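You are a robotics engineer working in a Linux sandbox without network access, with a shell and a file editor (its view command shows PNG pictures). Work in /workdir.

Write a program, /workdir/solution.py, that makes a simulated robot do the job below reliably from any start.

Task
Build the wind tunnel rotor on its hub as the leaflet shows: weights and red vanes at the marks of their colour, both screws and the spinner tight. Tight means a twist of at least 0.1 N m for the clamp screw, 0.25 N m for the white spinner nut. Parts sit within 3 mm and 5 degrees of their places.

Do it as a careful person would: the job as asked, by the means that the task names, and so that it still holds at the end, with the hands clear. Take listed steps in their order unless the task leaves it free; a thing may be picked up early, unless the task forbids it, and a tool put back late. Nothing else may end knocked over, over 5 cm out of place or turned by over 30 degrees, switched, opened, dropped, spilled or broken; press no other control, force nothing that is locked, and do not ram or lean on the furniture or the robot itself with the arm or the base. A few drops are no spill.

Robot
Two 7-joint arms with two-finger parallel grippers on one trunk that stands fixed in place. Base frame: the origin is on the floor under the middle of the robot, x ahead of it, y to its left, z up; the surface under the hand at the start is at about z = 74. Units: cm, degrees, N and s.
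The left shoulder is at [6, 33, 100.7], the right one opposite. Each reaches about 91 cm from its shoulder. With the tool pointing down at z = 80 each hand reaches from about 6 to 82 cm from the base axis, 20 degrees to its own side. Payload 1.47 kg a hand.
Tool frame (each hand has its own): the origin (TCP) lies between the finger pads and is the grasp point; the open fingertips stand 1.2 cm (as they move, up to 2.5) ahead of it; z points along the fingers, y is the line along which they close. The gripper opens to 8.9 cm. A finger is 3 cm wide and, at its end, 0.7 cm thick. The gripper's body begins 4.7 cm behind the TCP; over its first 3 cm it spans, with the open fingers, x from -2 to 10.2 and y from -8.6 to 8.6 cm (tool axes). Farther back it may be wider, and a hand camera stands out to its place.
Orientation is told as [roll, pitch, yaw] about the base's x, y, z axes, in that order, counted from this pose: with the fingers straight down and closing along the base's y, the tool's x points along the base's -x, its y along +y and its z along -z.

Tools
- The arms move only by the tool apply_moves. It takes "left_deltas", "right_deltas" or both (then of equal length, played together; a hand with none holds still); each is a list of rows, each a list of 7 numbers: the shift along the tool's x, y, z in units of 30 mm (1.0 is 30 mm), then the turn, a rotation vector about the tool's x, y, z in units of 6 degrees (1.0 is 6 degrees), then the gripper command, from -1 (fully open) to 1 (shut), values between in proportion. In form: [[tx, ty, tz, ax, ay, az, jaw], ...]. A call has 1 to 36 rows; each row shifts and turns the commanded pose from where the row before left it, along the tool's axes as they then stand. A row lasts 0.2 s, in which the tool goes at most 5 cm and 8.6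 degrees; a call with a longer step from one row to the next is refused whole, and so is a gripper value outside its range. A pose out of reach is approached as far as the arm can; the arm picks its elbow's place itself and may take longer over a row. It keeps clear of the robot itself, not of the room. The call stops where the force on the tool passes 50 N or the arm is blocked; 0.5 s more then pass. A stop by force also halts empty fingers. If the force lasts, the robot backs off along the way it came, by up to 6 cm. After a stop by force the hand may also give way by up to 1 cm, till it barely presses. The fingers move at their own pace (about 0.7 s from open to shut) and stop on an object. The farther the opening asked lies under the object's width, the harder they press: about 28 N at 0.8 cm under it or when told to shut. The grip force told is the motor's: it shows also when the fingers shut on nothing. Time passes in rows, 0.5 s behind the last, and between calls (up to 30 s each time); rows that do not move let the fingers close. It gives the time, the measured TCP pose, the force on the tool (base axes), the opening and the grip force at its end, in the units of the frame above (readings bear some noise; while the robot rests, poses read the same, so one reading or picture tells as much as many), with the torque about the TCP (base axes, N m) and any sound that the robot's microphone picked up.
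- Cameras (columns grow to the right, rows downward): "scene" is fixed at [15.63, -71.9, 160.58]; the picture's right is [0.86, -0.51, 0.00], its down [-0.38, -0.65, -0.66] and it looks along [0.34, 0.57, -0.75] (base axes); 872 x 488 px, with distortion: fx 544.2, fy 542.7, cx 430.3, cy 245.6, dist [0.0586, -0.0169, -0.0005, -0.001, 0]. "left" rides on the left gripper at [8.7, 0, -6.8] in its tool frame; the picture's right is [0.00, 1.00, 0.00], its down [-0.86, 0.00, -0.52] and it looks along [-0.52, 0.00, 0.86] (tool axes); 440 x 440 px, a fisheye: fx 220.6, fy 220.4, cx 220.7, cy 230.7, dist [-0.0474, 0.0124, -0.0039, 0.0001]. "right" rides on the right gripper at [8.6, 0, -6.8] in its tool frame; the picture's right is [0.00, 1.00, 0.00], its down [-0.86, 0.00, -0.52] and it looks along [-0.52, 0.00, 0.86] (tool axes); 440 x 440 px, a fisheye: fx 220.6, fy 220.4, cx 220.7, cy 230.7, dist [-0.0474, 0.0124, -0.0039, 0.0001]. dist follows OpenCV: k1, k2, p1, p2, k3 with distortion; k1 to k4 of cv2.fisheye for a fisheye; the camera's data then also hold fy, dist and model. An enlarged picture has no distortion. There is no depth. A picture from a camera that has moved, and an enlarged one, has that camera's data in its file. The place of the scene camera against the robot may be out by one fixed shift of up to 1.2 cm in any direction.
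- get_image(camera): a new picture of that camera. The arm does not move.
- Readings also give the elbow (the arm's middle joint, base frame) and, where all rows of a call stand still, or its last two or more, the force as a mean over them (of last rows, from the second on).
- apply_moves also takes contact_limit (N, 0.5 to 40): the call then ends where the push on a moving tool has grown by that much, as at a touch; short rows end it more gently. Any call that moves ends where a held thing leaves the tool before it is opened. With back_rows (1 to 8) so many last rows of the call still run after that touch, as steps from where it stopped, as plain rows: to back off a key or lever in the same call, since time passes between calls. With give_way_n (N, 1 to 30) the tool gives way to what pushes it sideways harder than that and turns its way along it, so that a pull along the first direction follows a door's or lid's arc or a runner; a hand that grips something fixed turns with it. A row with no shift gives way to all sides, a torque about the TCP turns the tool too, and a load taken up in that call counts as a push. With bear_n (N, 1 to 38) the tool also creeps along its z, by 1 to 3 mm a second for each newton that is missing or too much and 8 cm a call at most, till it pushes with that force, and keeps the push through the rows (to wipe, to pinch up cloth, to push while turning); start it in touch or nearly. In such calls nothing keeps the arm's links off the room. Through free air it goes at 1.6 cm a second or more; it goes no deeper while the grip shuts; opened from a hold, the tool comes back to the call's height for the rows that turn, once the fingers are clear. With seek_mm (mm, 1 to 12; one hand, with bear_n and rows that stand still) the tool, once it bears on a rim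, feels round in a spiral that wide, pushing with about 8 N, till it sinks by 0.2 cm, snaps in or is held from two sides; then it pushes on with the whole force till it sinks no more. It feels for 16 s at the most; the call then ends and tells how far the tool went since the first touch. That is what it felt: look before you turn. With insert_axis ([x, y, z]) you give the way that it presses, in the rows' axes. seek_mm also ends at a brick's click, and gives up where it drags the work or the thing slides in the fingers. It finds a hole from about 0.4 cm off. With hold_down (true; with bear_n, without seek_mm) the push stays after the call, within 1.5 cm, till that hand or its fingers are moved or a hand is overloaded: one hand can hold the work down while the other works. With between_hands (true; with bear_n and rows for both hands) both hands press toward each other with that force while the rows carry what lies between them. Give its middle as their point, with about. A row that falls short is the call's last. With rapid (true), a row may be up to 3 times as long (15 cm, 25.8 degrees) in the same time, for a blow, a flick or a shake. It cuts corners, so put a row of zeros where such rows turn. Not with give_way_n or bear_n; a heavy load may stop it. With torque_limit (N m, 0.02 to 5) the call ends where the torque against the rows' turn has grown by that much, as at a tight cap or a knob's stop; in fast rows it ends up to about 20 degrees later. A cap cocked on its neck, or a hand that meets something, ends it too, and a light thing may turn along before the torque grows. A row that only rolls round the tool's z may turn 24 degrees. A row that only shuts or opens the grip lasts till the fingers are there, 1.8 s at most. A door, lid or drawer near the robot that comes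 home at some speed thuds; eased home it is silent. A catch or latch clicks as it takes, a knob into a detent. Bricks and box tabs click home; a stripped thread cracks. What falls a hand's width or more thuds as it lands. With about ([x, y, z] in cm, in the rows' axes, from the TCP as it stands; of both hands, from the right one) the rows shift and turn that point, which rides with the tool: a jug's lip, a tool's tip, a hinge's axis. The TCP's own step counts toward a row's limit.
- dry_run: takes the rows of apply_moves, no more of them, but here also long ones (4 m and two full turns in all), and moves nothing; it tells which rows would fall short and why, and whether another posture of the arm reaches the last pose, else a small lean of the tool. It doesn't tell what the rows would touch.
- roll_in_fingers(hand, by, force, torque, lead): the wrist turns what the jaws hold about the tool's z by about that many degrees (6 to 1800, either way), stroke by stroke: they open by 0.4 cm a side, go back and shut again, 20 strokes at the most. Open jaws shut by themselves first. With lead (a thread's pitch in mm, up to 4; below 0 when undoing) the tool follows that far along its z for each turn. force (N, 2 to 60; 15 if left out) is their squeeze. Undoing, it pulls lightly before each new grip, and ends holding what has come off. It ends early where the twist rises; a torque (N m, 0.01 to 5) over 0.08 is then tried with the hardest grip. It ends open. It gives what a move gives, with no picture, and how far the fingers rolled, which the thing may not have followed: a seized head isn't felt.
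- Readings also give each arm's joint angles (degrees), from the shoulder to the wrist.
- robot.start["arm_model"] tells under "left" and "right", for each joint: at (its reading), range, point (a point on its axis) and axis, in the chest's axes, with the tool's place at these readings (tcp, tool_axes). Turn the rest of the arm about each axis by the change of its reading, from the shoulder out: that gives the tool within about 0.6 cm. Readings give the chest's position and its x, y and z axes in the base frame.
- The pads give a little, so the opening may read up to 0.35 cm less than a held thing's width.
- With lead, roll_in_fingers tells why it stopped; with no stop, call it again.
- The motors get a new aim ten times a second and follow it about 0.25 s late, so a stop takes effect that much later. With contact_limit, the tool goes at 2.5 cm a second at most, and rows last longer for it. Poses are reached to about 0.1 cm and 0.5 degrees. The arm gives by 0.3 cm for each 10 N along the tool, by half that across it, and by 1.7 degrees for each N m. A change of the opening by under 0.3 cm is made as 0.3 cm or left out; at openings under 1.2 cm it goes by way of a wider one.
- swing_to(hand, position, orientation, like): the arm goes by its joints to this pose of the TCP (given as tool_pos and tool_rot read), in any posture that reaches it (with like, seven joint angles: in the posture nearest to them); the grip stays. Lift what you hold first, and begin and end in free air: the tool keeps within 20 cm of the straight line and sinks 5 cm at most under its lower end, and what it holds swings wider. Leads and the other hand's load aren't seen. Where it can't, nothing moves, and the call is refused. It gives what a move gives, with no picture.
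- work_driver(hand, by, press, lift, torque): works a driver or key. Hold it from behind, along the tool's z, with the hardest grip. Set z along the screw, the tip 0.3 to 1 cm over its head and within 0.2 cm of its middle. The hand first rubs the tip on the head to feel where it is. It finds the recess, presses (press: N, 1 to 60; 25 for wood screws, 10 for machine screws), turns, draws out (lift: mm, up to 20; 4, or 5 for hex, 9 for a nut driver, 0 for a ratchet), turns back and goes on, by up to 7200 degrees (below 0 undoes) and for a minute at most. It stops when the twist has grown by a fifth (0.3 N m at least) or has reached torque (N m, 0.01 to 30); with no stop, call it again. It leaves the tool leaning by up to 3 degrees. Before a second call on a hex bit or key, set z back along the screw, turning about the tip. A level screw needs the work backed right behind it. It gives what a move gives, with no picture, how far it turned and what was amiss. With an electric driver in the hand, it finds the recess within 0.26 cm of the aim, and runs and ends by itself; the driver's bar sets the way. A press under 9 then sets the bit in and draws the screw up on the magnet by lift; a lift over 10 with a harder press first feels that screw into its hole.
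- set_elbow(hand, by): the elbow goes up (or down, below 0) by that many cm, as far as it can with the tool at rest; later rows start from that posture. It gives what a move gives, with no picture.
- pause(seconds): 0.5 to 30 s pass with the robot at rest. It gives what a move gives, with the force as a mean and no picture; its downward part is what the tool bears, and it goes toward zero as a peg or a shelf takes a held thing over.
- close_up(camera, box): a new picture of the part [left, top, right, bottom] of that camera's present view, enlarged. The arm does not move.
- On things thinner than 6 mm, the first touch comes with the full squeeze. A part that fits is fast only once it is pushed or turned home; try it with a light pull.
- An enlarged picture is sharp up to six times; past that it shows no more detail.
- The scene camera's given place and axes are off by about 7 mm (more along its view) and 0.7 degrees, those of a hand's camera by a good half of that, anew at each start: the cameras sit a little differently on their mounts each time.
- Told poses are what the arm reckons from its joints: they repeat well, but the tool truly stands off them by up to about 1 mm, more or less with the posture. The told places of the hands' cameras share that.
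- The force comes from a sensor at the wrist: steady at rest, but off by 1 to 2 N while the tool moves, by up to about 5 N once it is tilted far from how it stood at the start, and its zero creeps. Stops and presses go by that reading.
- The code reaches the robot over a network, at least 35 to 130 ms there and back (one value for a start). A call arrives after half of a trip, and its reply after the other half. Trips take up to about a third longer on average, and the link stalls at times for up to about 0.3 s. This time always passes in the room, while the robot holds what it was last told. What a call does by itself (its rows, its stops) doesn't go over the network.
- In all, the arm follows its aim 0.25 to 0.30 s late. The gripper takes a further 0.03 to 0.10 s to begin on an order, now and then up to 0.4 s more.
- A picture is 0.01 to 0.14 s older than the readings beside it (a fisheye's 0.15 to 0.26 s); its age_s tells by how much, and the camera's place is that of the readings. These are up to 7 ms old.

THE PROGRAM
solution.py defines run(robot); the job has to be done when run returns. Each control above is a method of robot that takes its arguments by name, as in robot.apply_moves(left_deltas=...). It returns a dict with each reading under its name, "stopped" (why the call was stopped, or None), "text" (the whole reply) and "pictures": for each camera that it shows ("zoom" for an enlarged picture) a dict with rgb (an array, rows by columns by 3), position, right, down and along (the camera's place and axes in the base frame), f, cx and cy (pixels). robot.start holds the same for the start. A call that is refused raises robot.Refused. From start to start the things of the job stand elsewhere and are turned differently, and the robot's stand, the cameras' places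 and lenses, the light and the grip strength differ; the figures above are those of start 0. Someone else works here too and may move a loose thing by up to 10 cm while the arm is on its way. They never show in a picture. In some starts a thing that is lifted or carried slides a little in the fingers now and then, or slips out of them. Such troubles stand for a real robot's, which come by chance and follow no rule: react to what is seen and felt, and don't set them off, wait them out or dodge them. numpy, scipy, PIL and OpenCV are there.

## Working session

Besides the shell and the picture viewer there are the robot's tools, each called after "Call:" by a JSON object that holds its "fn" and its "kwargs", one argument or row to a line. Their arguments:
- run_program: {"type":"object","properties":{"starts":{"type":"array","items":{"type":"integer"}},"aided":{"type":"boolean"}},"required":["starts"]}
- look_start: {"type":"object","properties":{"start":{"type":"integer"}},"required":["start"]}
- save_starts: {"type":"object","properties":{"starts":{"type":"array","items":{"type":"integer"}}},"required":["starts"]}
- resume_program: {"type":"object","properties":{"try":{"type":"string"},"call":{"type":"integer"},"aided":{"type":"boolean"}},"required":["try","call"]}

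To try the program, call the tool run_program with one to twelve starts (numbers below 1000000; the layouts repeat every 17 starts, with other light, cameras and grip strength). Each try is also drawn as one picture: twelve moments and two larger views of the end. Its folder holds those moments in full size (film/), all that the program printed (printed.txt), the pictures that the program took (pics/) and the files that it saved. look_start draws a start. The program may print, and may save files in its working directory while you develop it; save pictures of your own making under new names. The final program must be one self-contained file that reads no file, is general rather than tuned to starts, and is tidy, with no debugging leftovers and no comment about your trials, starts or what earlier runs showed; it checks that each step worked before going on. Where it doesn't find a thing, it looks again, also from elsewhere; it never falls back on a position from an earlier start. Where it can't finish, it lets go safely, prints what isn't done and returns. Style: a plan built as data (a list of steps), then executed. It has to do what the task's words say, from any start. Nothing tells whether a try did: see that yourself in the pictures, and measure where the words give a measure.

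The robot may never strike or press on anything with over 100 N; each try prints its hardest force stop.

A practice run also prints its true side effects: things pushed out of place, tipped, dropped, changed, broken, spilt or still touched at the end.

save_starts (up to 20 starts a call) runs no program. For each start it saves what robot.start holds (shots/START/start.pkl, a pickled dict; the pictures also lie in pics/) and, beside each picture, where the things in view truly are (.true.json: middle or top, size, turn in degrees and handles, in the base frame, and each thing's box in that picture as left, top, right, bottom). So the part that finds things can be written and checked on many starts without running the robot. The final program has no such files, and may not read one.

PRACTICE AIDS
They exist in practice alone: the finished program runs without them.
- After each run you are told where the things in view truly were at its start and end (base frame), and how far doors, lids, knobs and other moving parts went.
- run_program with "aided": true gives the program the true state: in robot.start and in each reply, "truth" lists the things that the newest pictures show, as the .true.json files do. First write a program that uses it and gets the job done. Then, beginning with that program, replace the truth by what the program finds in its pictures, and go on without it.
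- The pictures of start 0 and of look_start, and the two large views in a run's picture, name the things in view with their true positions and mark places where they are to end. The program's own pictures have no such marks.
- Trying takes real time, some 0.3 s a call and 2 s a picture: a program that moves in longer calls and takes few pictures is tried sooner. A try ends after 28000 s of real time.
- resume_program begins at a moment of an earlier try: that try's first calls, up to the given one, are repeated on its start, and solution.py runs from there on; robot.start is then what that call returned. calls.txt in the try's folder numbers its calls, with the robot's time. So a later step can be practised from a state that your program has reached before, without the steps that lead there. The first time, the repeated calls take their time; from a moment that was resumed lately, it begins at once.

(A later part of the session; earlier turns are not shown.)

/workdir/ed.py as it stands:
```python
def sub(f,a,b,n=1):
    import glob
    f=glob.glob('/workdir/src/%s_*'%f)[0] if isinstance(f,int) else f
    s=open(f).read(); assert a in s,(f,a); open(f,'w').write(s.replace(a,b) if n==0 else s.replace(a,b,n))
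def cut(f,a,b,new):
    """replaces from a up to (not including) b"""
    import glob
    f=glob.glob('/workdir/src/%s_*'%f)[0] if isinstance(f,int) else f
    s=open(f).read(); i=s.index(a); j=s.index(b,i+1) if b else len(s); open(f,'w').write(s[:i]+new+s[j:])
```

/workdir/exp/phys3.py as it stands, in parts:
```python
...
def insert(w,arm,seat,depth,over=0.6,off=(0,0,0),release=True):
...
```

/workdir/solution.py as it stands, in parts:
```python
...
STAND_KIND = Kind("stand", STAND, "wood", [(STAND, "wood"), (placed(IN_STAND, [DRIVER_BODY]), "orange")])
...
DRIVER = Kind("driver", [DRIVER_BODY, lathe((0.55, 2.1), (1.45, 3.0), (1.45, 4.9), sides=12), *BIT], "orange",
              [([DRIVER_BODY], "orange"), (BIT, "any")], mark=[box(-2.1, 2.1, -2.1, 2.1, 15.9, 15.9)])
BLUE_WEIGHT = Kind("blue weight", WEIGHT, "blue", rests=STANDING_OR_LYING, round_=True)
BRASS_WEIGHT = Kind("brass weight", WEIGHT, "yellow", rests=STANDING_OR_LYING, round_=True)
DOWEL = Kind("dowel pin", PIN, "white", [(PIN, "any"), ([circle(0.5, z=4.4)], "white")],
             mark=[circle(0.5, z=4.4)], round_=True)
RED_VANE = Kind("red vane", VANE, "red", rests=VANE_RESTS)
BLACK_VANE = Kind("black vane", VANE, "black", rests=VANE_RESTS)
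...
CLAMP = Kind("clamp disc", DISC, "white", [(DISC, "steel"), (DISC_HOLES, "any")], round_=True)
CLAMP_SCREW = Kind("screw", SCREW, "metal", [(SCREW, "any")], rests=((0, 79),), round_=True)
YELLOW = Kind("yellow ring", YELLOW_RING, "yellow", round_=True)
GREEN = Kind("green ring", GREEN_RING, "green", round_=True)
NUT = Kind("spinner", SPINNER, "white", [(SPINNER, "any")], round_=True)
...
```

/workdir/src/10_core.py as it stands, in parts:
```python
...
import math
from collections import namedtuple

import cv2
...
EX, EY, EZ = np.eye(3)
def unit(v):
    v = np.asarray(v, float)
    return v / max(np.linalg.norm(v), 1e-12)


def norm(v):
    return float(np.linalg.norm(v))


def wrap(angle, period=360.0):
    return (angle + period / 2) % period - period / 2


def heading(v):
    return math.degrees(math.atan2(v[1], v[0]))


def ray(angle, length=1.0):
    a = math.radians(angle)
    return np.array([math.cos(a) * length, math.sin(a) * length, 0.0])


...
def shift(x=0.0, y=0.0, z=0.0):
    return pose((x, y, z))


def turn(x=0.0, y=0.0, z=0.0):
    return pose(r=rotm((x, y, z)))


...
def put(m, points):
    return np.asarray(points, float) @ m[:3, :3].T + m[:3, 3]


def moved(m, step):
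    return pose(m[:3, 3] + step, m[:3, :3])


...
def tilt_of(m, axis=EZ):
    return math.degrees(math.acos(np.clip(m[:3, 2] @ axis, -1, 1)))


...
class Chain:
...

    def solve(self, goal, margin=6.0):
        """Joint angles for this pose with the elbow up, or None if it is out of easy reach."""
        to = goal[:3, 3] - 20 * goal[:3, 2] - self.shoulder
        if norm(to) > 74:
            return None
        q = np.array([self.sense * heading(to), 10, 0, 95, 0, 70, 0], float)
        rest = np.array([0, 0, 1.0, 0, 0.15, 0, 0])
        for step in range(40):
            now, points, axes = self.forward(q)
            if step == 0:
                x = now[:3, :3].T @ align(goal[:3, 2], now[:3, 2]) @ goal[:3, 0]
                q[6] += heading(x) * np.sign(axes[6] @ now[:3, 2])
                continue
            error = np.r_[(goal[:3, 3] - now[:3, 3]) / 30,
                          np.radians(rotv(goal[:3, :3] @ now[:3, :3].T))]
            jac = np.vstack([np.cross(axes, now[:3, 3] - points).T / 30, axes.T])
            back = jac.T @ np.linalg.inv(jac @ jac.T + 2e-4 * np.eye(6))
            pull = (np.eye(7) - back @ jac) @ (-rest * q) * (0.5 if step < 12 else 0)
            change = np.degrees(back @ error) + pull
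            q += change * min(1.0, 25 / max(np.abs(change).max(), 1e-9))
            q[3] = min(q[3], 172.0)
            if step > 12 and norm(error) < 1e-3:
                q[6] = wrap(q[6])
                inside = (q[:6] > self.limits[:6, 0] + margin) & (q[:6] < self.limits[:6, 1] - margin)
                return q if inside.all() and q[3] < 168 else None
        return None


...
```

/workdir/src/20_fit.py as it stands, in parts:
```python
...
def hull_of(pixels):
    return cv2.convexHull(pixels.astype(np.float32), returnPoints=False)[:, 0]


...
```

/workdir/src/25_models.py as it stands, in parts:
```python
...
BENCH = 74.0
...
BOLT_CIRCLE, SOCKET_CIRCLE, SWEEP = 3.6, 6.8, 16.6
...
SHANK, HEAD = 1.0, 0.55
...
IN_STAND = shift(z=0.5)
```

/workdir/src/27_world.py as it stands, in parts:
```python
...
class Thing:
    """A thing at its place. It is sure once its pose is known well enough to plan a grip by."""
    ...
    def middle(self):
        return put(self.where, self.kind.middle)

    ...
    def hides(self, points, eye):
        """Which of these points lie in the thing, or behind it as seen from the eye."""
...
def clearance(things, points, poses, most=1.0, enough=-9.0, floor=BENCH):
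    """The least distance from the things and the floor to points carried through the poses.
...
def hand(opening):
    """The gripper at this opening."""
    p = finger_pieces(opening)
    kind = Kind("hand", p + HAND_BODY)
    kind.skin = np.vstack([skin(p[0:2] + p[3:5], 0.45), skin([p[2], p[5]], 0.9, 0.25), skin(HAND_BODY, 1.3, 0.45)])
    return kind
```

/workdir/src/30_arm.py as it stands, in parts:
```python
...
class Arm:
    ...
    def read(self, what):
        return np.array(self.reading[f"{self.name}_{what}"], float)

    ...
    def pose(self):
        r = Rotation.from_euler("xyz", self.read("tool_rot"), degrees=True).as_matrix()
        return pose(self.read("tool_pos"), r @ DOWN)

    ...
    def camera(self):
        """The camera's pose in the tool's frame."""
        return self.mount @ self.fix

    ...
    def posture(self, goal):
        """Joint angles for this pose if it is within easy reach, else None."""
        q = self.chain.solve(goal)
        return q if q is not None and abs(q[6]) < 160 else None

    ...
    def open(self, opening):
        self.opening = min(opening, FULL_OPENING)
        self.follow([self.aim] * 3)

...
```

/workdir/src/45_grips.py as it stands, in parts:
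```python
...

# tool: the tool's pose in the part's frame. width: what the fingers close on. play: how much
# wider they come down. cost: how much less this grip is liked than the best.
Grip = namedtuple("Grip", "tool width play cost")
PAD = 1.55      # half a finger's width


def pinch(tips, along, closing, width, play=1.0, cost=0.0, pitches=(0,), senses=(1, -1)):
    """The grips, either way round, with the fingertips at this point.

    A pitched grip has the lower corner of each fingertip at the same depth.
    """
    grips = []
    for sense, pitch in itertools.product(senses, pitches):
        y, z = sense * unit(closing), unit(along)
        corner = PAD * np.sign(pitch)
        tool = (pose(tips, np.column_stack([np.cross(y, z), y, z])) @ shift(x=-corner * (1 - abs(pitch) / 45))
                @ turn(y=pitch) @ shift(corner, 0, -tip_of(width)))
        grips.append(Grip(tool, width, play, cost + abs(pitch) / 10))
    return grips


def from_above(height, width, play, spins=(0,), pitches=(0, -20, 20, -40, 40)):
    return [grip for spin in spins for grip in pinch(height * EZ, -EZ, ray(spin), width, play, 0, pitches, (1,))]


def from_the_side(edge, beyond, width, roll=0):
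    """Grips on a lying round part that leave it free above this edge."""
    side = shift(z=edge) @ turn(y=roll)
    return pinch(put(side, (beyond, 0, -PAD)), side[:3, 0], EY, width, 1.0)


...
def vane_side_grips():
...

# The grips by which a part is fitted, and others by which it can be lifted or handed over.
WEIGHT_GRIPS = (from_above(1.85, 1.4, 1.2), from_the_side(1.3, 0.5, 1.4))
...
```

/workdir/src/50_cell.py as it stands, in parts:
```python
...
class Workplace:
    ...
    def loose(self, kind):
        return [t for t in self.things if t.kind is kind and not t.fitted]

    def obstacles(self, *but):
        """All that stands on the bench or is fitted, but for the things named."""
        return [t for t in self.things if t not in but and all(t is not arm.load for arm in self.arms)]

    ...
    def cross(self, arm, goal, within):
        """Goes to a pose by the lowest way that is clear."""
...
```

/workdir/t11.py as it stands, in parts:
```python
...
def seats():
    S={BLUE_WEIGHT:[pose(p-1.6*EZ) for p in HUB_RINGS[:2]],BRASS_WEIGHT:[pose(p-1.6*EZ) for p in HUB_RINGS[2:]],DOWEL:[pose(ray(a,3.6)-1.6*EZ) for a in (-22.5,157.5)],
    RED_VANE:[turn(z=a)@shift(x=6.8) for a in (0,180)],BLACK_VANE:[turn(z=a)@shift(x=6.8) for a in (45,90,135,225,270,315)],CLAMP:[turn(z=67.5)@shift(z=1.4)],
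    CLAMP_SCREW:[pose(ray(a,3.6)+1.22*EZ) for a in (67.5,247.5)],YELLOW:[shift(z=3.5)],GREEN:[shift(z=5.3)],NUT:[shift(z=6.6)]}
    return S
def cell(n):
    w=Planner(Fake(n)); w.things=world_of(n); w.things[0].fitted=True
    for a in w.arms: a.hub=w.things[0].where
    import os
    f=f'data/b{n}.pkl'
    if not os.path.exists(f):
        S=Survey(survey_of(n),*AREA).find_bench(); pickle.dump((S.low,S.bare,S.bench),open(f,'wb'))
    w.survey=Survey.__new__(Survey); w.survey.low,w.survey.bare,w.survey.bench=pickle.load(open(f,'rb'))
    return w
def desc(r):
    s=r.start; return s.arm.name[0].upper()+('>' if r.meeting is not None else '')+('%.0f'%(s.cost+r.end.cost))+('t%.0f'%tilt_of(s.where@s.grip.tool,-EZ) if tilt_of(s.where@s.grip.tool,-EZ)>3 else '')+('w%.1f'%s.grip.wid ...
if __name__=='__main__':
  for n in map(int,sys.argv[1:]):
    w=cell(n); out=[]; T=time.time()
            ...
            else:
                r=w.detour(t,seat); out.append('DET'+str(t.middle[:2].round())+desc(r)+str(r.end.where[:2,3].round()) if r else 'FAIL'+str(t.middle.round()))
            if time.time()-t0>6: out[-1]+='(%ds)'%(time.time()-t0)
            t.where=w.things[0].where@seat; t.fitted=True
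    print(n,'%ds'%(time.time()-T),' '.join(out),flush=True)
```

View /workdir/v/a.png

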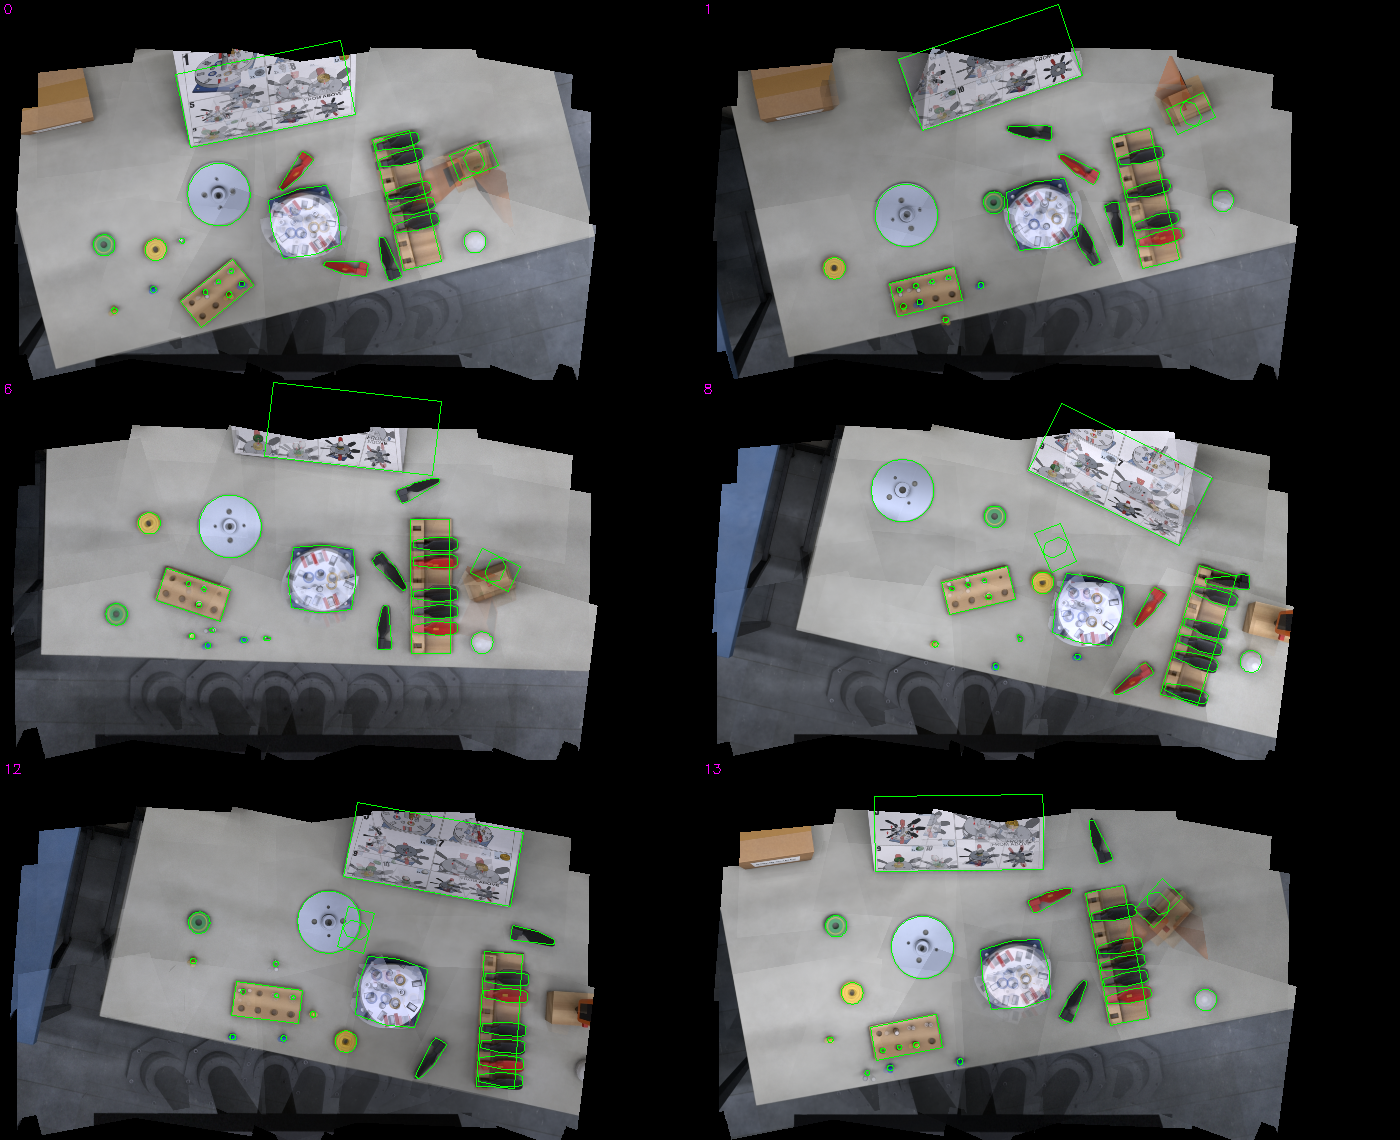

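```bash
cd /workdir && python3 - <<'EOF'
from ed import *
sub(10,"from collections import namedtuple\n","from collections import Counter, namedtuple\nfrom dataclasses import dataclass, replace\n")
cut(45,"# tool: the tool's pose","def pinch",'''PAD = 1.55      # half a finger's width


@dataclass(eq=False)
class Grip:
    tool: np.ndarray    # the tool's pose in the part's frame
    width: float        # what the fingers close on
    play: float         # how much wider they come down
    cost: float         # how much less this grip is liked than the best


''')
cut(45,"def from_above","def from_the_side",'''def from_above(height, width, play, spins=(0,), pitches=(0, -20, 20, -40, 40), aside=0.0):
    """Grips down to this height, with the part so far from the middle of the pads."""
    return [grip for spin in spins for off in {aside, -aside}
            for grip in pinch(height * EZ + ray(spin + 90, off), -EZ, ray(spin), width, play, 0, pitches, (1,))]


''')
cut(45,"# The grips by which",None,'''def driver_side_grips():
    return (from_above(17.6, 4.2, 1.8, (90,), (-20, 20, -35, 35))
            + pinch((1.6, 0, 13.4), EX, EY, 4.2, 1.8, 1.0, (0, -20, 20)))


# The grips by which a part is fitted, and others by which it can be lifted or handed over.
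UPRIGHT, SLANTED = (0,), (-20, 20, -40, 40)
WEIGHT_GRIPS = (from_above(1.9, 1.4, 1.2, aside=0.4), from_the_side(1.3, 0.5, 1.4))
VANE_GRIPS = (pinch(0.3 * EZ, -EZ, EY, 1.8, 0.9, 0, (0, -20, 20), (-1,))
              + pinch(0.3 * EZ, -EZ, EY, 1.8, 0.9, 0.7, (0, -20, 20), (1,)), vane_side_grips())
GRIPS = {
    BLUE_WEIGHT: WEIGHT_GRIPS,
    BRASS_WEIGHT: WEIGHT_GRIPS,
    DOWEL: (from_above(3.15, 1.2, 1.2), from_the_side(2.5, 0.42, 1.2)),
    RED_VANE: VANE_GRIPS,
    BLACK_VANE: VANE_GRIPS,
    CLAMP: (from_above(0.65, 3.8, 1.2, range(0, 180, 30)), []),
    CLAMP_SCREW: (from_above(SHANK - 0.1, 1.08, 1.0, aside=0.35), from_the_side(SHANK - 0.33, 0.2, 0.58, 15)),
    YELLOW: (from_above(0.35, 5.35, 1.4), []),
    GREEN: (from_above(0.3, 5.35, 1.4), []),
    NUT: (from_above(0.3, 5.35, 1.4, pitches=UPRIGHT), from_above(0.3, 5.35, 1.4, pitches=SLANTED)),
    DRIVER: (from_above(16.4, 4.2, 1.8, (90,), UPRIGHT), driver_side_grips()),
}
''')
EOF
cat > src/55_routes.py <<'EOF'


# ------------------------------------------------------------------ routes

HOVER = 7.5         # from how far back a hand looks at what it is about to take
RELEASE = 0.6       # how far the fingers open to let go

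# A stance is an arm with its grip on a thing that is at the pose where. A route is a list of
# legs, each a pair of stances of one arm; between two legs the thing is handed over.
Stance = namedtuple("Stance", "cost arm grip where")


class Planner(Workplace):
    """Works out by which arms and grips a thing gets to its place."""

    def __init__(self, robot):
        super().__init__(robot)
        self.failures = Counter()       # how often each (arm, grip) has failed in the present step

    def stance(self, arm, thing, where, grip, limit=np.inf):
        """The best of the like ways to hold a thing at this pose, if one costs less than the limit."""
        things, best, taking = self.obstacles(thing), None, where is thing.where
        points = hand(round(grip.width + (grip.play if taking else min(grip.play, RELEASE)), 1)).skin
        likes = ROUND if thing.kind is DRIVER and not taking else thing.kind.alike
        bearing = arm.bearing(put(where, thing.kind.middle))

        def awkwardness(same):
            tool = same @ grip.tool
            return (grip.cost + 1.5 * self.failures[arm, grip] + tilt_of(tool, -EZ) / 40
                    + abs(wrap(heading(tool[:3, 1]) - bearing - 90)) / 250)
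        for same in sorted((where @ like for like in likes), key=awkwardness):
            tool, cost = same @ grip.tool, awkwardness(same)
            if cost >= limit or tilt_of(tool, -EZ) > 95 or not arm.chain.may_reach(tool):
                continue
            if clearance(things, points, [tool @ shift(z=-d) for d in (0.15, 1.5, 3, 5, HOVER)], 0.2, 0.15) < 0.15:
                continue
            eye, tips = put(tool, arm.camera[:3, 3] - HOVER * EZ), put(tool, [(0, 0, 1.5)])
            cost += 1.5 * any(t.hides(tips, eye)[0] for t in things)
            cost += 3 * (0.8 - clearance(things, points, [tool @ shift(z=-d) for d in (0, 3)], 0.8, floor=0))
            q = self.posture(arm, tool) if cost < limit else None
            if q is not None and all(arm.posture(p) is not None for p in (tool @ shift(z=-HOVER), moved(tool, 8 * EZ))):
                cost += max(abs(q[6]) - 130, 0) / 30 + max(abs(q[3] - 90) - 60, 0) / 20
                if cost < limit:
                    best, limit = Stance(cost, arm, grip, same), cost
        return best

    def stances(self, thing, grips, seat=None):
        """All the ways to hold a thing where it is, or at a seat on the hub, the best first."""
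        found = (self.stance(arm, thing, thing.where if seat is None else arm.hub @ seat, grip)
                 for arm in self.arms for grip in grips)
        return sorted(filter(None, found), key=lambda s: s.cost)

    def is_handy(self, thing):
        """Whether there is an easy way to take this thing up."""
        fitted = [t for t in self.obstacles(thing) if t.fitted]
        return clearance(fitted, thing.kind.skin, [moved(thing.where, d * EZ) for d in range(3, 12)]) > 0.5 and any(
            self.stance(arm, thing, thing.where, grip, 3.5)
            for grip in sum(GRIPS[thing.kind], []) if grip.cost <= 1 for arm in self.arms)

    def route(self, thing, seat):
        """The best way to get a thing from where it lies to its seat, or None."""
        fitting, others = GRIPS[thing.kind]
        best, limit = None, np.inf
        for grip, arm in itertools.product(sorted(fitting, key=lambda g: g.cost), self.arms):
            start = self.stance(arm, thing, thing.where, grip, limit - grip.cost)
            end = start and self.stance(arm, thing, arm.hub @ seat, grip, limit - start.cost)
            if end:
                best, limit = [(start, end)], start.cost + end.cost
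        starts = self.stances(thing, others) if not best else []
        pairs = sorted(itertools.product(starts, self.stances(thing, fitting, seat) if starts else []),
                       key=lambda p: p[0].cost + p[1].cost + 5 * (p[0].arm is p[1].arm))
        return best or next(filter(None, (self.relay(thing, *pair) for pair in pairs)), None)

    def relay(self, thing, start, end):
        """A route between two stances on which the thing changes hands once or twice, or None."""
        kind, helper = thing.kind, self.other(start.arm)
        if end.arm is helper:
            meeting = self.meeting(thing, start.arm, start.grip, end.grip)
            return meeting and [(start, meeting[0]), (meeting[1], end)]
        for grip in sorted(GRIPS[kind][1], key=lambda g: g.cost + 1.5 * self.failures[helper, g]):
            back = pairings(kind, start.grip, grip) and self.meeting(thing, helper, grip, end.grip)
            forth = back and self.meeting(thing, start.arm, start.grip, grip)
            if forth:
                return [(start, forth[0]), (forth[1], back[0]), (back[1], end)]
        return None

    def meeting(self, thing, giver, held, wanted):
        """The stances of both arms in which one can take a thing from the other, or None."""
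        taker, things = self.other(giver), self.obstacles(thing)

        def is_clear(stance):
            tools = [stance.where @ stance.grip.tool @ shift(z=-d) for d in (0, HOVER)]
            points = hand(round(stance.grip.width + stance.grip.play, 1)).skin
            return (clearance(things, points, tools, 2.5, 2.5) >= 2.5
                    and all(self.posture(stance.arm, tool) is not None for tool in tools))
        for like in pairings(thing.kind, held, wanted):
            a, b = held.tool[:3, 2], (like @ wanted.tool)[:3, 2]
            up, left = -unit(a + b), unit(b - a) * giver.side
            level = pose(r=np.array([np.cross(left, up), left, up])) @ pose(-put(held.tool, (0, 0, 2)))
            for height, place, lean, yaw in itertools.product(
                    (9, 14, 22), self.free_places(thing, (44, 0), 4.0, 3), (0, 20), (0, -25, 25)):
                where = pose(place + height * EZ) @ turn(z=yaw) @ turn(y=-lean) @ level
                both = Stance(0, giver, held, where), Stance(0, taker, wanted, where @ like)
                if clearance(things, thing.kind.skin, [where], 2.5) >= 2.5 and all(map(is_clear, both)):
                    return both
        return None

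    def free_places(self, thing, near, room, most, apart=8.0):
        """Places on the bare bench with so much room round them, those near this point first."""
        survey = self.survey
        bare = cv2.morphologyEx(survey.bare, cv2.MORPH_CLOSE, np.ones((45, 45))) & survey.bench
        for other in self.obstacles(thing):
            corners = (other.corners[:, :2] - survey.low) / survey.CELL
            cv2.fillConvexPoly(bare, np.round(corners[hull_of(corners)]).astype(np.int32), 0)
        rows, columns = np.nonzero(cv2.distanceTransform(bare, cv2.DIST_L2, 5)[::4, ::4] * survey.CELL > room)
        spots, places = np.c_[survey.low + 4 * survey.CELL * np.c_[columns, rows], np.full(len(rows), BENCH)], []
        while len(spots) and len(places) < most:
            places.append(spots[np.linalg.norm(spots[:, :2] - near, axis=1).argmin()])
            spots = spots[np.linalg.norm(spots - places[-1], axis=1) > apart]
        return places

    def lay_downs(self, thing, arm, grip, near):
        """The stances in which an arm with this grip can set a thing down, clear of where the blades will be."""
        kind, hub = thing.kind, arm.hub[:3, 3]
        rest = max(kind.rests, key=lambda r: r[2, :3] @ thing.where[2, :3])
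        if kind.round and tilt_of(thing.where) > 45:
            rest = kind.rests[-1]
        for place in self.free_places(thing, near, kind.radius + 2.5, 30, 6.0):
            if norm((place - hub)[:2]) > SWEEP + kind.radius + 2:
                turned = [turn(z=yaw) @ rest for yaw in range(0, 360, 360 if tilt_of(rest) < 1 else 45)]
                found = (self.stance(arm, thing, moved(r, (place - put(r, kind.middle)) * (1, 1, 0)), grip)
                         for r in turned)
                yield from sorted(filter(None, found), key=lambda s: s.cost)[:2]

    def detour(self, thing, seat):
        """A route that takes a thing to a place from which there is a route to its seat, or None."""
        was = thing.where
        for start in self.stances(thing, sum(GRIPS[thing.kind], []))[:3]:
            for end in itertools.islice(self.lay_downs(thing, start.arm, start.grip, (45, 0)), 10):
                thing.where = end.where
                onward, thing.where = self.is_handy(thing) and self.route(thing, seat), was
                if onward:
                    return [(start, end)]
        return None


@functools.lru_cache(maxsize=None)
def pairings(kind, held, wanted):
    """The like turns of a thing at which a second hand has room beside the one that holds it."""
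    taking = hand(round(wanted.width + wanted.play, 1)).skin
    giving = [Thing(hand(round(held.width + extra, 1)), held.tool) for extra in (0, RELEASE)]
    likes = [like for like in (ROUND[::6] if kind.round else kind.alike) if clearance(
        giving, taking, [like @ wanted.tool @ shift(z=-d) for d in (0, 3, HOVER)], floor=-np.inf) > 0.1]
    return sorted(likes, key=lambda like: round(abs((like @ wanted.tool)[:3, 1] @ held.tool[:3, 1]), 1))
EOF
python3 - <<'EOF'
import sys; sys.path.insert(0,'/workdir')
from ed import *
sub(10,'''    def solve(self, goal, margin=6.0):
        """Joint angles for this pose with the elbow up, or None if it is out of easy reach."""
        to = goal[:3, 3] - 20 * goal[:3, 2] - self.shoulder
        if norm(to) > 74:
            return None
''','''    def may_reach(self, goal):
        return norm(put(goal, (0, 0, -20)) - self.shoulder) < 74

    def solve(self, goal, margin=6.0):
        """Joint angles for this pose with the elbow up, or None if it is out of easy reach."""
        if not self.may_reach(goal):
            return None
        to = put(goal, (0, 0, -20)) - self.shoulder
''')
cut('/workdir/t11.py',"def desc","if __name",'''def desc(r):
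    s=r[0][0]; t=tilt_of(s.where@s.grip.tool,-EZ)
    return s.arm.name[0].upper()+'>'*(len(r)-1)+('%.0f'%(s.cost+r[-1][1].cost))+('t%.0f'%t if t>3 else '')+('w%.1f'%s.grip.width+str(r[0][1].where[:3,3].round().astype(int).tolist()).replace(' ','') if len(r)>1 else '')
''')
sub('/workdir/t11.py',"r.end.where","r[0][1].where")
sub('/workdir/t11.py',"YELLOW:[","DRIVER:[pose(ray(67.5,3.6)+2.75*EZ)],YELLOW:[")
sub('/workdir/t11.py',"            t.where=w.things[0].where@seat; t.fitted=True","            if k is not DRIVER: t.where=w.things[0].where@seat; t.fitted=True")
sub('/workdir/t11.py',"    import os\n","""    import os
    D={1:(85,-52,25),8:(48,-73,80),12:(47,-76,88),6:(60,-53,15),13:(70,-47,45)}
    for t in w.things:
        if n in D and t.kind in (DRIVER,STAND_KIND): t.where=pose((*D[n][:2],74))@turn(z=D[n][2])@(IN_STAND if t.kind is DRIVER else np.eye(4))
""")
EOF
cd /workdir; export OMP_NUM_THREADS=1; (timeout 560 python3 t11.py 0 1 2 3 4 5 6 7 > o1.txt 2>&1 & timeout 560 python3 t11.py 8 9 10 11 12 13 14 15 16 > o2.txt 2>&1; wait); cat o1.txt o2.txt
```

```text
0 8s bluw: L2 R2 braw: L2 L4 dowp: R2 L2 redv: R>3t3w1.8[42,4,84] R>3t3w1.8[42,4,84] blav: FAIL[ 45. -27.  75.] R4 R4 R4 R4 R4 clad: L2 scrs: R3 R3 drid: R1 yelr: L2 grer: L3 spis: R3
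1 11s bluw: L2 R3 braw: R3 R3 dowp: R2 R2 redv: R>5t3w1.8[45,2,84] R5 blav: FAIL[ 49. -27.  75.] R>4t3w1.8[45,1,84] FAIL[ 77. -13.  75.] R4 R4 R4 clad: L2 scrs: R3 R3 drid: DET[ 85. -52.]R7t90[56. 15.] yelr: L7t20 grer: FAIL[59. -4. 75.] spis: R3
2 9s bluw: L2 R7t20 braw: R4 L3 dowp: L2 L2 redv: L4 R5 blav: L>3t3w1.8[41,2,84] R>3t3w1.8[40,5,84] R3 R4 R4 R4 clad: L2 scrs: L>5w0.6[43,-14,83] L3 drid: DET[ 66. -33.]R10t35[ 82. -45.] yelr: L2 grer: L3 spis: R3
3 6s bluw: L2 R2 braw: L2 R3 dowp: R2 R2 redv: L>3t3w1.8[45,-1,84] R5 blav: R>3t3w1.8[45,2,84] R4 R4 R4 R4 R10t36 clad: L2 scrs: FAIL[38. -8. 74.] R3 drid: R1 yelr: L2 grer: L3 spis: R3
4 9s bluw: R3 R2 braw: L3 L3 dowp: R2 L2 redv: R4 R6 blav: R>3t3w1.8[44,5,89] L>3t3w1.8[43,2,84] R>4t3w1.8[39,3,89] R4 R4 R4 clad: L3 scrs: L3 L3 drid: R0 yelr: L2 grer: L3 spis: R3
5 8s bluw: R3 R2 braw: R3 R3 dowp: R7t20 L2 redv: R>5t3w1.8[45,2,84] R5 blav: R4 R4 R4 R4 R3t18 R3t18 clad: L8t20 scrs: L>5w0.6[44,-1,83] R3 drid: R1 yelr: L7t20 grer: L7t20 spis: R3
6 9s bluw: L2 R2 braw: L2 R2 dowp: R2 L2 redv: R4 R5 blav: R>3t3w1.8[45,-1,84] L>3t3w1.8[45,-3,84] R4 R4 R4 R>8t36w0.5[38,12,82] clad: L2 scrs: L>5w0.6[44,0,83] L8t20 drid: R1 yelr: L2 grer: L7t20 spis: R3
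7 8s bluw: L2 R2 braw: R3 R2 dowp: R2 L2 redv: L>3t3w1.8[35,0,84] R5 blav: R>2t3w1.8[34,-6,84] R4 R4 R4 R3t18 R>5t41w0.5[34,12,88] clad: L2 scrs: FAIL[39.  6. 74.] R3 drid: R1 yelr: L2 grer: R13t40 spis: R3
8 7s bluw: R3 R2 braw: R3 R2 dowp: R2 R2 redv: R>>3t3w1.8[44,1,85] R>5t3w1.8[43,2,84] blav: R4 R4 R4 R4 R4 R>>4t3w1.8[45,9,90] clad: L12t40 scrs: FAIL[ 45. -10.  74.] R3 drid: R0 yelr: FAIL[ 59. -16.  75.] grer: R7t20 spis: R3
9 7s bluw: L2 R2 braw: L2 R3 dowp: R2 R2 redv: R4 R5 blav: R3t18 L>3t3w1.8[40,-2,84] R4 R4 R4 R4 clad: R2 scrs: R3 R3 drid: R1 yelr: L2 grer: L3 spis: R3
10 8s bluw: R3 R>3w1.4[36,0,83] braw: L2 L3 dowp: R2 L2 redv: R4 R6 blav: R>3t3w1.8[37,1,84] R4 R4 R4 R5 R>5t3w1.8[40,2,89] clad: R2 scrs: R3 L3 drid: R0 yelr: L2 grer: L3 spis: FAIL[ 37. -10.  77.]
11 9s bluw: L2 R2 braw: R3 R2 dowp: R2 L2 redv: R>3t3w1.8[37,6,84] L4 blav: R>3t3w1.8[45,8,89] R4 R4 L4 R4 L4 clad: L2 scrs: R3 R3 drid: R1 yelr: L2 grer: L8t20 spis: L3
12 7s bluw: R3 R2 braw: R3 R7t20 dowp: R2 R2 redv: R4 R6 blav: R>>3t3w1.8[40,-4,85] R4 R4 R4 R4 R>>3t3w1.8[58,6,85] clad: R2 scrs: R3 R3 drid: R1 yelr: R8t20 grer: L8t20 spis: none
13 7s bluw: L2 R2 braw: L3 L3 dowp: R2 none redv: R>5t36w0.5[37,3,82] R5 blav: R>5t3w1.8[45,2,84] R4 R4 R4 R4 FAIL[ 90. -30.  75.] clad: L3 scrs: R3 R3 drid: R0 yelr: L2 grer: L3 spis: R3
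14 7s bluw: L2 R3 braw: L2 R2 dowp: R2 R2 redv: R4 L9t20 blav: L>4t3w1.8[42,-2,84] R>>5t22w3.2[41,1,97] R4 R4 R4 R>6t3w1.8[42,2,89] clad: L2 scrs: FAIL[46. -2. 74.] R3 drid: R1 yelr: R2 grer: FAIL[ 61. -10.  75.] spis: R3
15 7s bluw: L2 R2 braw: L2 R3 dowp: R2 L2 redv: R4 R5 blav: R>3t3w1.8[45,1,84] R>4t3w1.8[45,1,84] FAIL[ 77. -25.  75.] R4 R4 R4 clad: L2 scrs: L3 L3 drid: R1 yelr: L2 grer: L3 spis: R3
16 7s bluw: L2 R2 braw: R3 R2 dowp: R2 L2 redv: R4 L4 blav: FAIL[ 40. -13.  75.] L>3t3w1.8[40,7,84] R>3t3w1.8[37,2,89] R4 R4 R3t18 clad: L2 scrs: FAIL[31.  8. 74.] R3 drid: R1 yelr: L2 grer: L4 spis: R3
```

```bash
cd /workdir && cat > t12.py <<'EOF'
exec(open('t11.py').read().split("if __name")[0])
def why(w,t,grips=None):
    print('==',t.kind.name,t.middle,'z-axis',t.where[:3,2],'x',t.where[:3,0])
    for i,g in enumerate(grips or sum(GRIPS[t.kind],[])):
        best=None
        for l in t.kind.alike:
            T=t.where@l@g.tool
            if tilt_of(T,-EZ)>(95 if t.kind is DRIVER else 70): continue
            pts=hand(round(g.width+g.play,1)).skin; P=[T@shift(z=-d) for d in (.15,1.5,3,5,7.5)]
            c=min([(clearance([o],pts,P,floor=0),o.kind.name) for o in w.obstacles(t)]+[(clearance([],pts,P),'bench')])
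            r=(c,tilt_of(T,-EZ),[[None if q is None else int(q[6]) for q in (a.chain.solve(p) for p in (T,T@shift(z=-7.5),moved(T,8*EZ)))] for a in w.arms])
            if best is None or r[0]>best[0]: best=r
        if best and best[0][0]>-.4: print(i,'w%.1f c%.1f'%(g.width,g.cost),'%.2f %s'%best[0],'tilt %.0f'%best[1],best[2])
if __name__=='__main__':
  for n,p in ((0,(45,-27)),(1,(77,-13)),(13,(90,-30)),(15,(77,-25)),(16,(31,8))):
    w=cell(n); why(w,min(w.things,key=lambda t:norm(t.middle[:2]-p)))
  w=cell(1); why(w,w.loose(DRIVER)[0])
  G=sum(GRIPS[DRIVER],[])
  for a in G: print(' '.join(str(len(pairings(DRIVER,a,b))) for b in G), '%.0f'%tilt_of(a.tool,-EZ), a.tool[:3,0].round(1))
EOF
python3 t12.py
```

```text
== black vane [ 45.455 -27.412  75.186] z-axis [-0.237  0.939  0.25 ] x [0.971 0.231 0.054]
6 w0.5 c1.6 -0.38 rack tilt 41 [[None, None, None], [118, 122, 126]]
8 w0.5 c3.5 -0.34 rack tilt 44 [[None, None, None], [133, 135, 137]]
9 w0.5 c1.6 -0.38 rack tilt 41 [[None, None, None], [-60, -57, -53]]
10 w0.5 c3.5 -0.34 rack tilt 44 [[None, None, None], [-46, -44, -42]]
18 w0.5 c1.8 -0.03 rack tilt 36 [[None, None, None], [124, 128, 132]]
19 w0.5 c3.8 -0.04 rack tilt 42 [[None, None, None], [98, 106, 113]]
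20 w0.5 c3.8 -0.36 black vane tilt 39 [[None, None, None], [138, 140, 142]]
21 w0.5 c1.8 -0.03 rack tilt 36 [[None, None, None], [-55, -51, -47]]
22 w0.5 c3.8 -0.36 black vane tilt 39 [[None, None, None], [-41, -39, -37]]
23 w0.5 c3.8 -0.05 rack tilt 42 [[None, None, None], [-81, -73, -66]]
== black vane [ 77.48  -12.535  75.186] z-axis [-0.952  0.174  0.25 ] x [0.193 0.98  0.054]
7 w0.5 c3.5 0.23 bench tilt 47 [[None, None, None], [None, None, None]]
11 w0.5 c3.5 0.23 bench tilt 47 [[None, None, None], [None, None, None]]
18 w0.5 c1.8 0.19 leaflet tilt 36 [[None, None, None], [None, None, None]]
19 w0.5 c3.8 0.44 bench tilt 42 [[None, None, None], [None, None, None]]
21 w0.5 c1.8 0.19 leaflet tilt 36 [[None, None, None], [None, None, None]]
23 w0.5 c3.8 0.44 bench tilt 42 [[None, None, None], [None, None, None]]
30 w1.8 c0.4 0.69 bench tilt 3 [[None, None, None], [None, None, None]]
31 w1.8 c0.4 0.69 bench tilt 3 [[None, None, None], [None, None, None]]
32 w1.8 c0.4 -0.09 bench tilt 15 [[None, None, None], [None, None, None]]
33 w1.8 c0.4 -0.09 bench tilt 15 [[None, None, None], [None, None, None]]
38 w1.8 c0.7 0.61 bench tilt 3 [[None, None, None], [None, None, None]]
39 w1.8 c0.7 0.61 bench tilt 3 [[None, None, None], [None, None, None]]
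40 w1.8 c0.7 -0.17 bench tilt 15 [[None, None, None], [None, None, None]]
41 w1.8 c0.7 -0.17 bench tilt 15 [[None, None, None], [None, None, None]]
46 w1.8 c1.0 0.54 bench tilt 3 [[None, None, None], [None, None, None]]
47 w1.8 c1.0 0.54 bench tilt 3 [[None, None, None], [None, None, None]]
48 w1.8 c1.0 -0.24 bench tilt 15 [[None, None, None], [None, None, None]]
49 w1.8 c1.0 -0.24 bench tilt 15 [[None, None, None], [None, None, None]]
54 w3.2 c0.5 0.07 bench tilt 15 [[None, None, None], [None, None, None]]
55 w3.2 c2.5 0.09 bench tilt 27 [[None, None, None], [None, None, None]]
56 w3.2 c2.5 0.19 bench tilt 22 [[None, None, None], [None, None, None]]
57 w3.2 c4.5 -0.05 bench tilt 45 [[None, None, None], [None, None, None]]
58 w3.2 c4.5 0.11 bench tilt 39 [[None, None, None], [None, None, None]]
59 w3.2 c0.5 0.07 bench tilt 15 [[None, None, None], [None, None, None]]
60 w3.2 c2.5 0.19 bench tilt 22 [[None, None, None], [None, None, None]]
61 w3.2 c2.5 0.09 bench tilt 27 [[None, None, None], [None, None, None]]
62 w3.2 c4.5 0.11 bench tilt 39 [[None, None, None], [None, None, None]]
63 w3.2 c4.5 0.07 bench tilt 45 [[None, None, None], [None, None, None]]
== black vane [ 89.741 -30.06   75.186] z-axis [-0.275  0.928  0.25 ] x [0.961 0.271 0.054]
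6 w0.5 c1.6 0.20 bench tilt 41 [[None, None, None], [None, None, None]]
7 w0.5 c3.5 0.23 bench tilt 47 [[None, None, None], [None, None, None]]
8 w0.5 c3.5 0.32 bench tilt 44 [[None, None, None], [None, None, None]]
9 w0.5 c1.6 0.20 bench tilt 41 [[None, None, None], [None, None, None]]
10 w0.5 c3.5 0.32 bench tilt 44 [[None, None, None], [None, None, None]]
11 w0.5 c3.5 0.23 bench tilt 47 [[None, None, None], [None, None, None]]
18 w0.5 c1.8 0.41 bench tilt 36 [[None, None, None], [None, None, None]]
19 w0.5 c3.8 0.44 bench tilt 42 [[None, None, None], [None, None, None]]
20 w0.5 c3.8 0.54 bench tilt 39 [[None, None, None], [None, None, None]]
21 w0.5 c1.8 0.41 bench tilt 36 [[None, None, None], [None, None, None]]
22 w0.5 c3.8 0.54 bench tilt 39 [[None, None, None], [None, None, None]]
23 w0.5 c3.8 0.44 bench tilt 42 [[None, None, None], [None, None, None]]
30 w1.8 c0.4 0.69 bench tilt 3 [[None, None, None], [None, None, None]]
31 w1.8 c0.4 0.69 bench tilt 3 [[None, None, None], [None, None, None]]
32 w1.8 c0.4 -0.09 bench tilt 15 [[None, None, None], [None, None, None]]
33 w1.8 c0.4 -0.09 bench tilt 15 [[None, None, None], [None, None, None]]
38 w1.8 c0.7 0.61 bench tilt 3 [[None, None, None], [None, None, None]]
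39 w1.8 c0.7 0.61 bench tilt 3 [[None, None, None], [None, None, None]]
40 w1.8 c0.7 -0.17 bench tilt 15 [[None, None, None], [None, None, None]]
41 w1.8 c0.7 -0.17 bench tilt 15 [[None, None, None], [None, None, None]]
46 w1.8 c1.0 0.54 bench tilt 3 [[None, None, None], [None, None, None]]
47 w1.8 c1.0 0.54 bench tilt 3 [[None, None, None], [None, None, None]]
48 w1.8 c1.0 -0.24 bench tilt 15 [[None, None, None], [None, None, None]]
49 w1.8 c1.0 -0.24 bench tilt 15 [[None, None, None], [None, None, None]]
54 w3.2 c0.5 0.07 bench tilt 15 [[None, None, None], [None, None, None]]
55 w3.2 c2.5 0.09 bench tilt 27 [[None, None, None], [152, 148, 155]]
56 w3.2 c2.5 0.19 bench tilt 22 [[None, None, None], [None, None, None]]
58 w3.2 c4.5 0.11 bench tilt 39 [[None, None, None], [None, None, None]]
59 w3.2 c0.5 0.07 bench tilt 15 [[None, None, None], [None, None, None]]
60 w3.2 c2.5 0.19 bench tilt 22 [[None, None, None], [None, None, None]]
61 w3.2 c2.5 0.09 bench tilt 27 [[None, None, None], [-27, -31, -24]]
62 w3.2 c4.5 0.11 bench tilt 39 [[None, None, None], [None, None, None]]
== black vane [ 76.905 -25.257  75.186] z-axis [-0.956 -0.151  0.25 ] x [-0.142  0.988  0.054]
7 w0.5 c3.5 0.23 bench tilt 47 [[None, None, None], [None, None, None]]
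11 w0.5 c3.5 0.23 bench tilt 47 [[None, None, None], [None, None, None]]
18 w0.5 c1.8 0.41 bench tilt 36 [[None, None, None], [None, None, None]]
19 w0.5 c3.8 0.44 bench tilt 42 [[None, None, None], [None, None, None]]
20 w0.5 c3.8 0.54 bench tilt 39 [[None, None, None], [None, None, None]]
21 w0.5 c1.8 0.41 bench tilt 36 [[None, None, None], [None, None, None]]
22 w0.5 c3.8 0.54 bench tilt 39 [[None, None, None], [None, None, None]]
23 w0.5 c3.8 0.44 bench tilt 42 [[None, None, None], [None, None, None]]
30 w1.8 c0.4 0.69 bench tilt 3 [[None, None, None], [None, None, None]]
31 w1.8 c0.4 0.69 bench tilt 3 [[None, None, None], [None, None, None]]
32 w1.8 c0.4 -0.09 bench tilt 15 [[None, None, None], [None, None, None]]
33 w1.8 c0.4 -0.09 bench tilt 15 [[None, None, None], [None, None, None]]
38 w1.8 c0.7 0.61 bench tilt 3 [[None, None, None], [None, None, None]]
39 w1.8 c0.7 0.61 bench tilt 3 [[None, None, None], [None, None, None]]
40 w1.8 c0.7 -0.17 bench tilt 15 [[None, None, None], [None, None, None]]
41 w1.8 c0.7 -0.17 bench tilt 15 [[None, None, None], [None, None, None]]
46 w1.8 c1.0 0.54 bench tilt 3 [[None, None, None], [None, None, None]]
47 w1.8 c1.0 0.54 bench tilt 3 [[None, None, None], [None, None, None]]
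48 w1.8 c1.0 -0.24 bench tilt 15 [[None, None, None], [None, None, None]]
49 w1.8 c1.0 -0.24 bench tilt 15 [[None, None, None], [None, None, None]]
54 w3.2 c0.5 -0.40 rack tilt 15 [[None, None, None], [None, None, None]]
55 w3.2 c2.5 -0.38 rack tilt 27 [[None, None, None], [None, None, None]]
56 w3.2 c2.5 -0.28 rack tilt 22 [[None, None, None], [None, None, None]]
57 w3.2 c4.5 -0.38 rack tilt 45 [[None, None, None], [None, None, None]]
58 w3.2 c4.5 -0.32 rack tilt 39 [[None, None, None], [None, None, None]]
59 w3.2 c0.5 -0.40 rack tilt 15 [[None, None, None], [None, None, None]]
60 w3.2 c2.5 -0.27 rack tilt 22 [[None, None, None], [None, None, None]]
61 w3.2 c2.5 -0.38 rack tilt 27 [[None, None, None], [None, None, None]]
62 w3.2 c4.5 -0.32 rack tilt 39 [[None, None, None], [None, None, None]]
63 w3.2 c4.5 -0.38 rack tilt 45 [[None, None, None], [None, None, None]]
== screw [31.076  8.149 74.46 ] z-axis [-0.965  0.039  0.259] x [-0.259  0.011 -0.966]
10 w0.6 c0.0 0.35 bench tilt 0 [[40, 40, 40], [59, 59, 59]]
11 w0.6 c0.0 0.35 bench tilt 0 [[-139, -139, -139], [-120, -120, -120]]
== driver [ 85.  -52.   85.7] z-axis [0. 0. 1.] x [0.906 0.423 0.   ]
0 w4.2 c0.0 1.00 bench tilt 0 [[None, None, None], [None, None, None]]
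1 w4.2 c2.0 1.00 bench tilt 20 [[None, None, None], [None, None, None]]
2 w4.2 c2.0 1.00 bench tilt 20 [[None, None, None], [None, None, None]]
3 w4.2 c3.5 1.00 bench tilt 35 [[None, None, None], [127, 124, None]]
4 w4.2 c3.5 1.00 bench tilt 35 [[None, None, None], [None, None, None]]
5 w4.2 c1.0 1.00 bench tilt 90 [[None, None, None], [39, 34, 45]]
7 w4.2 c3.0 1.00 bench tilt 70 [[None, None, None], [60, 55, 70]]
8 w4.2 c1.0 1.00 bench tilt 90 [[None, None, None], [-140, -145, -134]]
9 w4.2 c3.0 1.00 bench tilt 70 [[None, None, None], [-119, -124, -109]]
0 0 0 0 0 2 2 2 2 0 2 0 [-1.  0.  0.]
0 0 0 0 0 2 2 1 1 1 2 20 [-0.9  0.  -0.3]
0 0 0 0 0 2 2 2 2 1 2 20 [-0.9  0.   0.3]
0 0 0 0 0 1 2 1 1 1 1 35 [-0.8  0.  -0.6]
0 0 0 0 0 2 2 2 1 1 2 35 [-0.8  0.   0.6]
2 2 2 1 2 0 0 0 0 0 0 90 [ 0.  0. -1.]
2 2 2 2 2 0 0 0 0 0 0 110 [ 0.3  0.  -0.9]
2 1 2 1 2 0 0 0 0 0 0 70 [-0.3  0.  -0.9]
2 1 2 1 1 0 0 0 0 0 0 90 [0. 0. 1.]
0 1 1 1 1 0 0 0 0 0 0 70 [0.3 0.  0.9]
2 2 2 1 2 0 0 0 0 0 0 110 [-0.3  0.   0.9]
```

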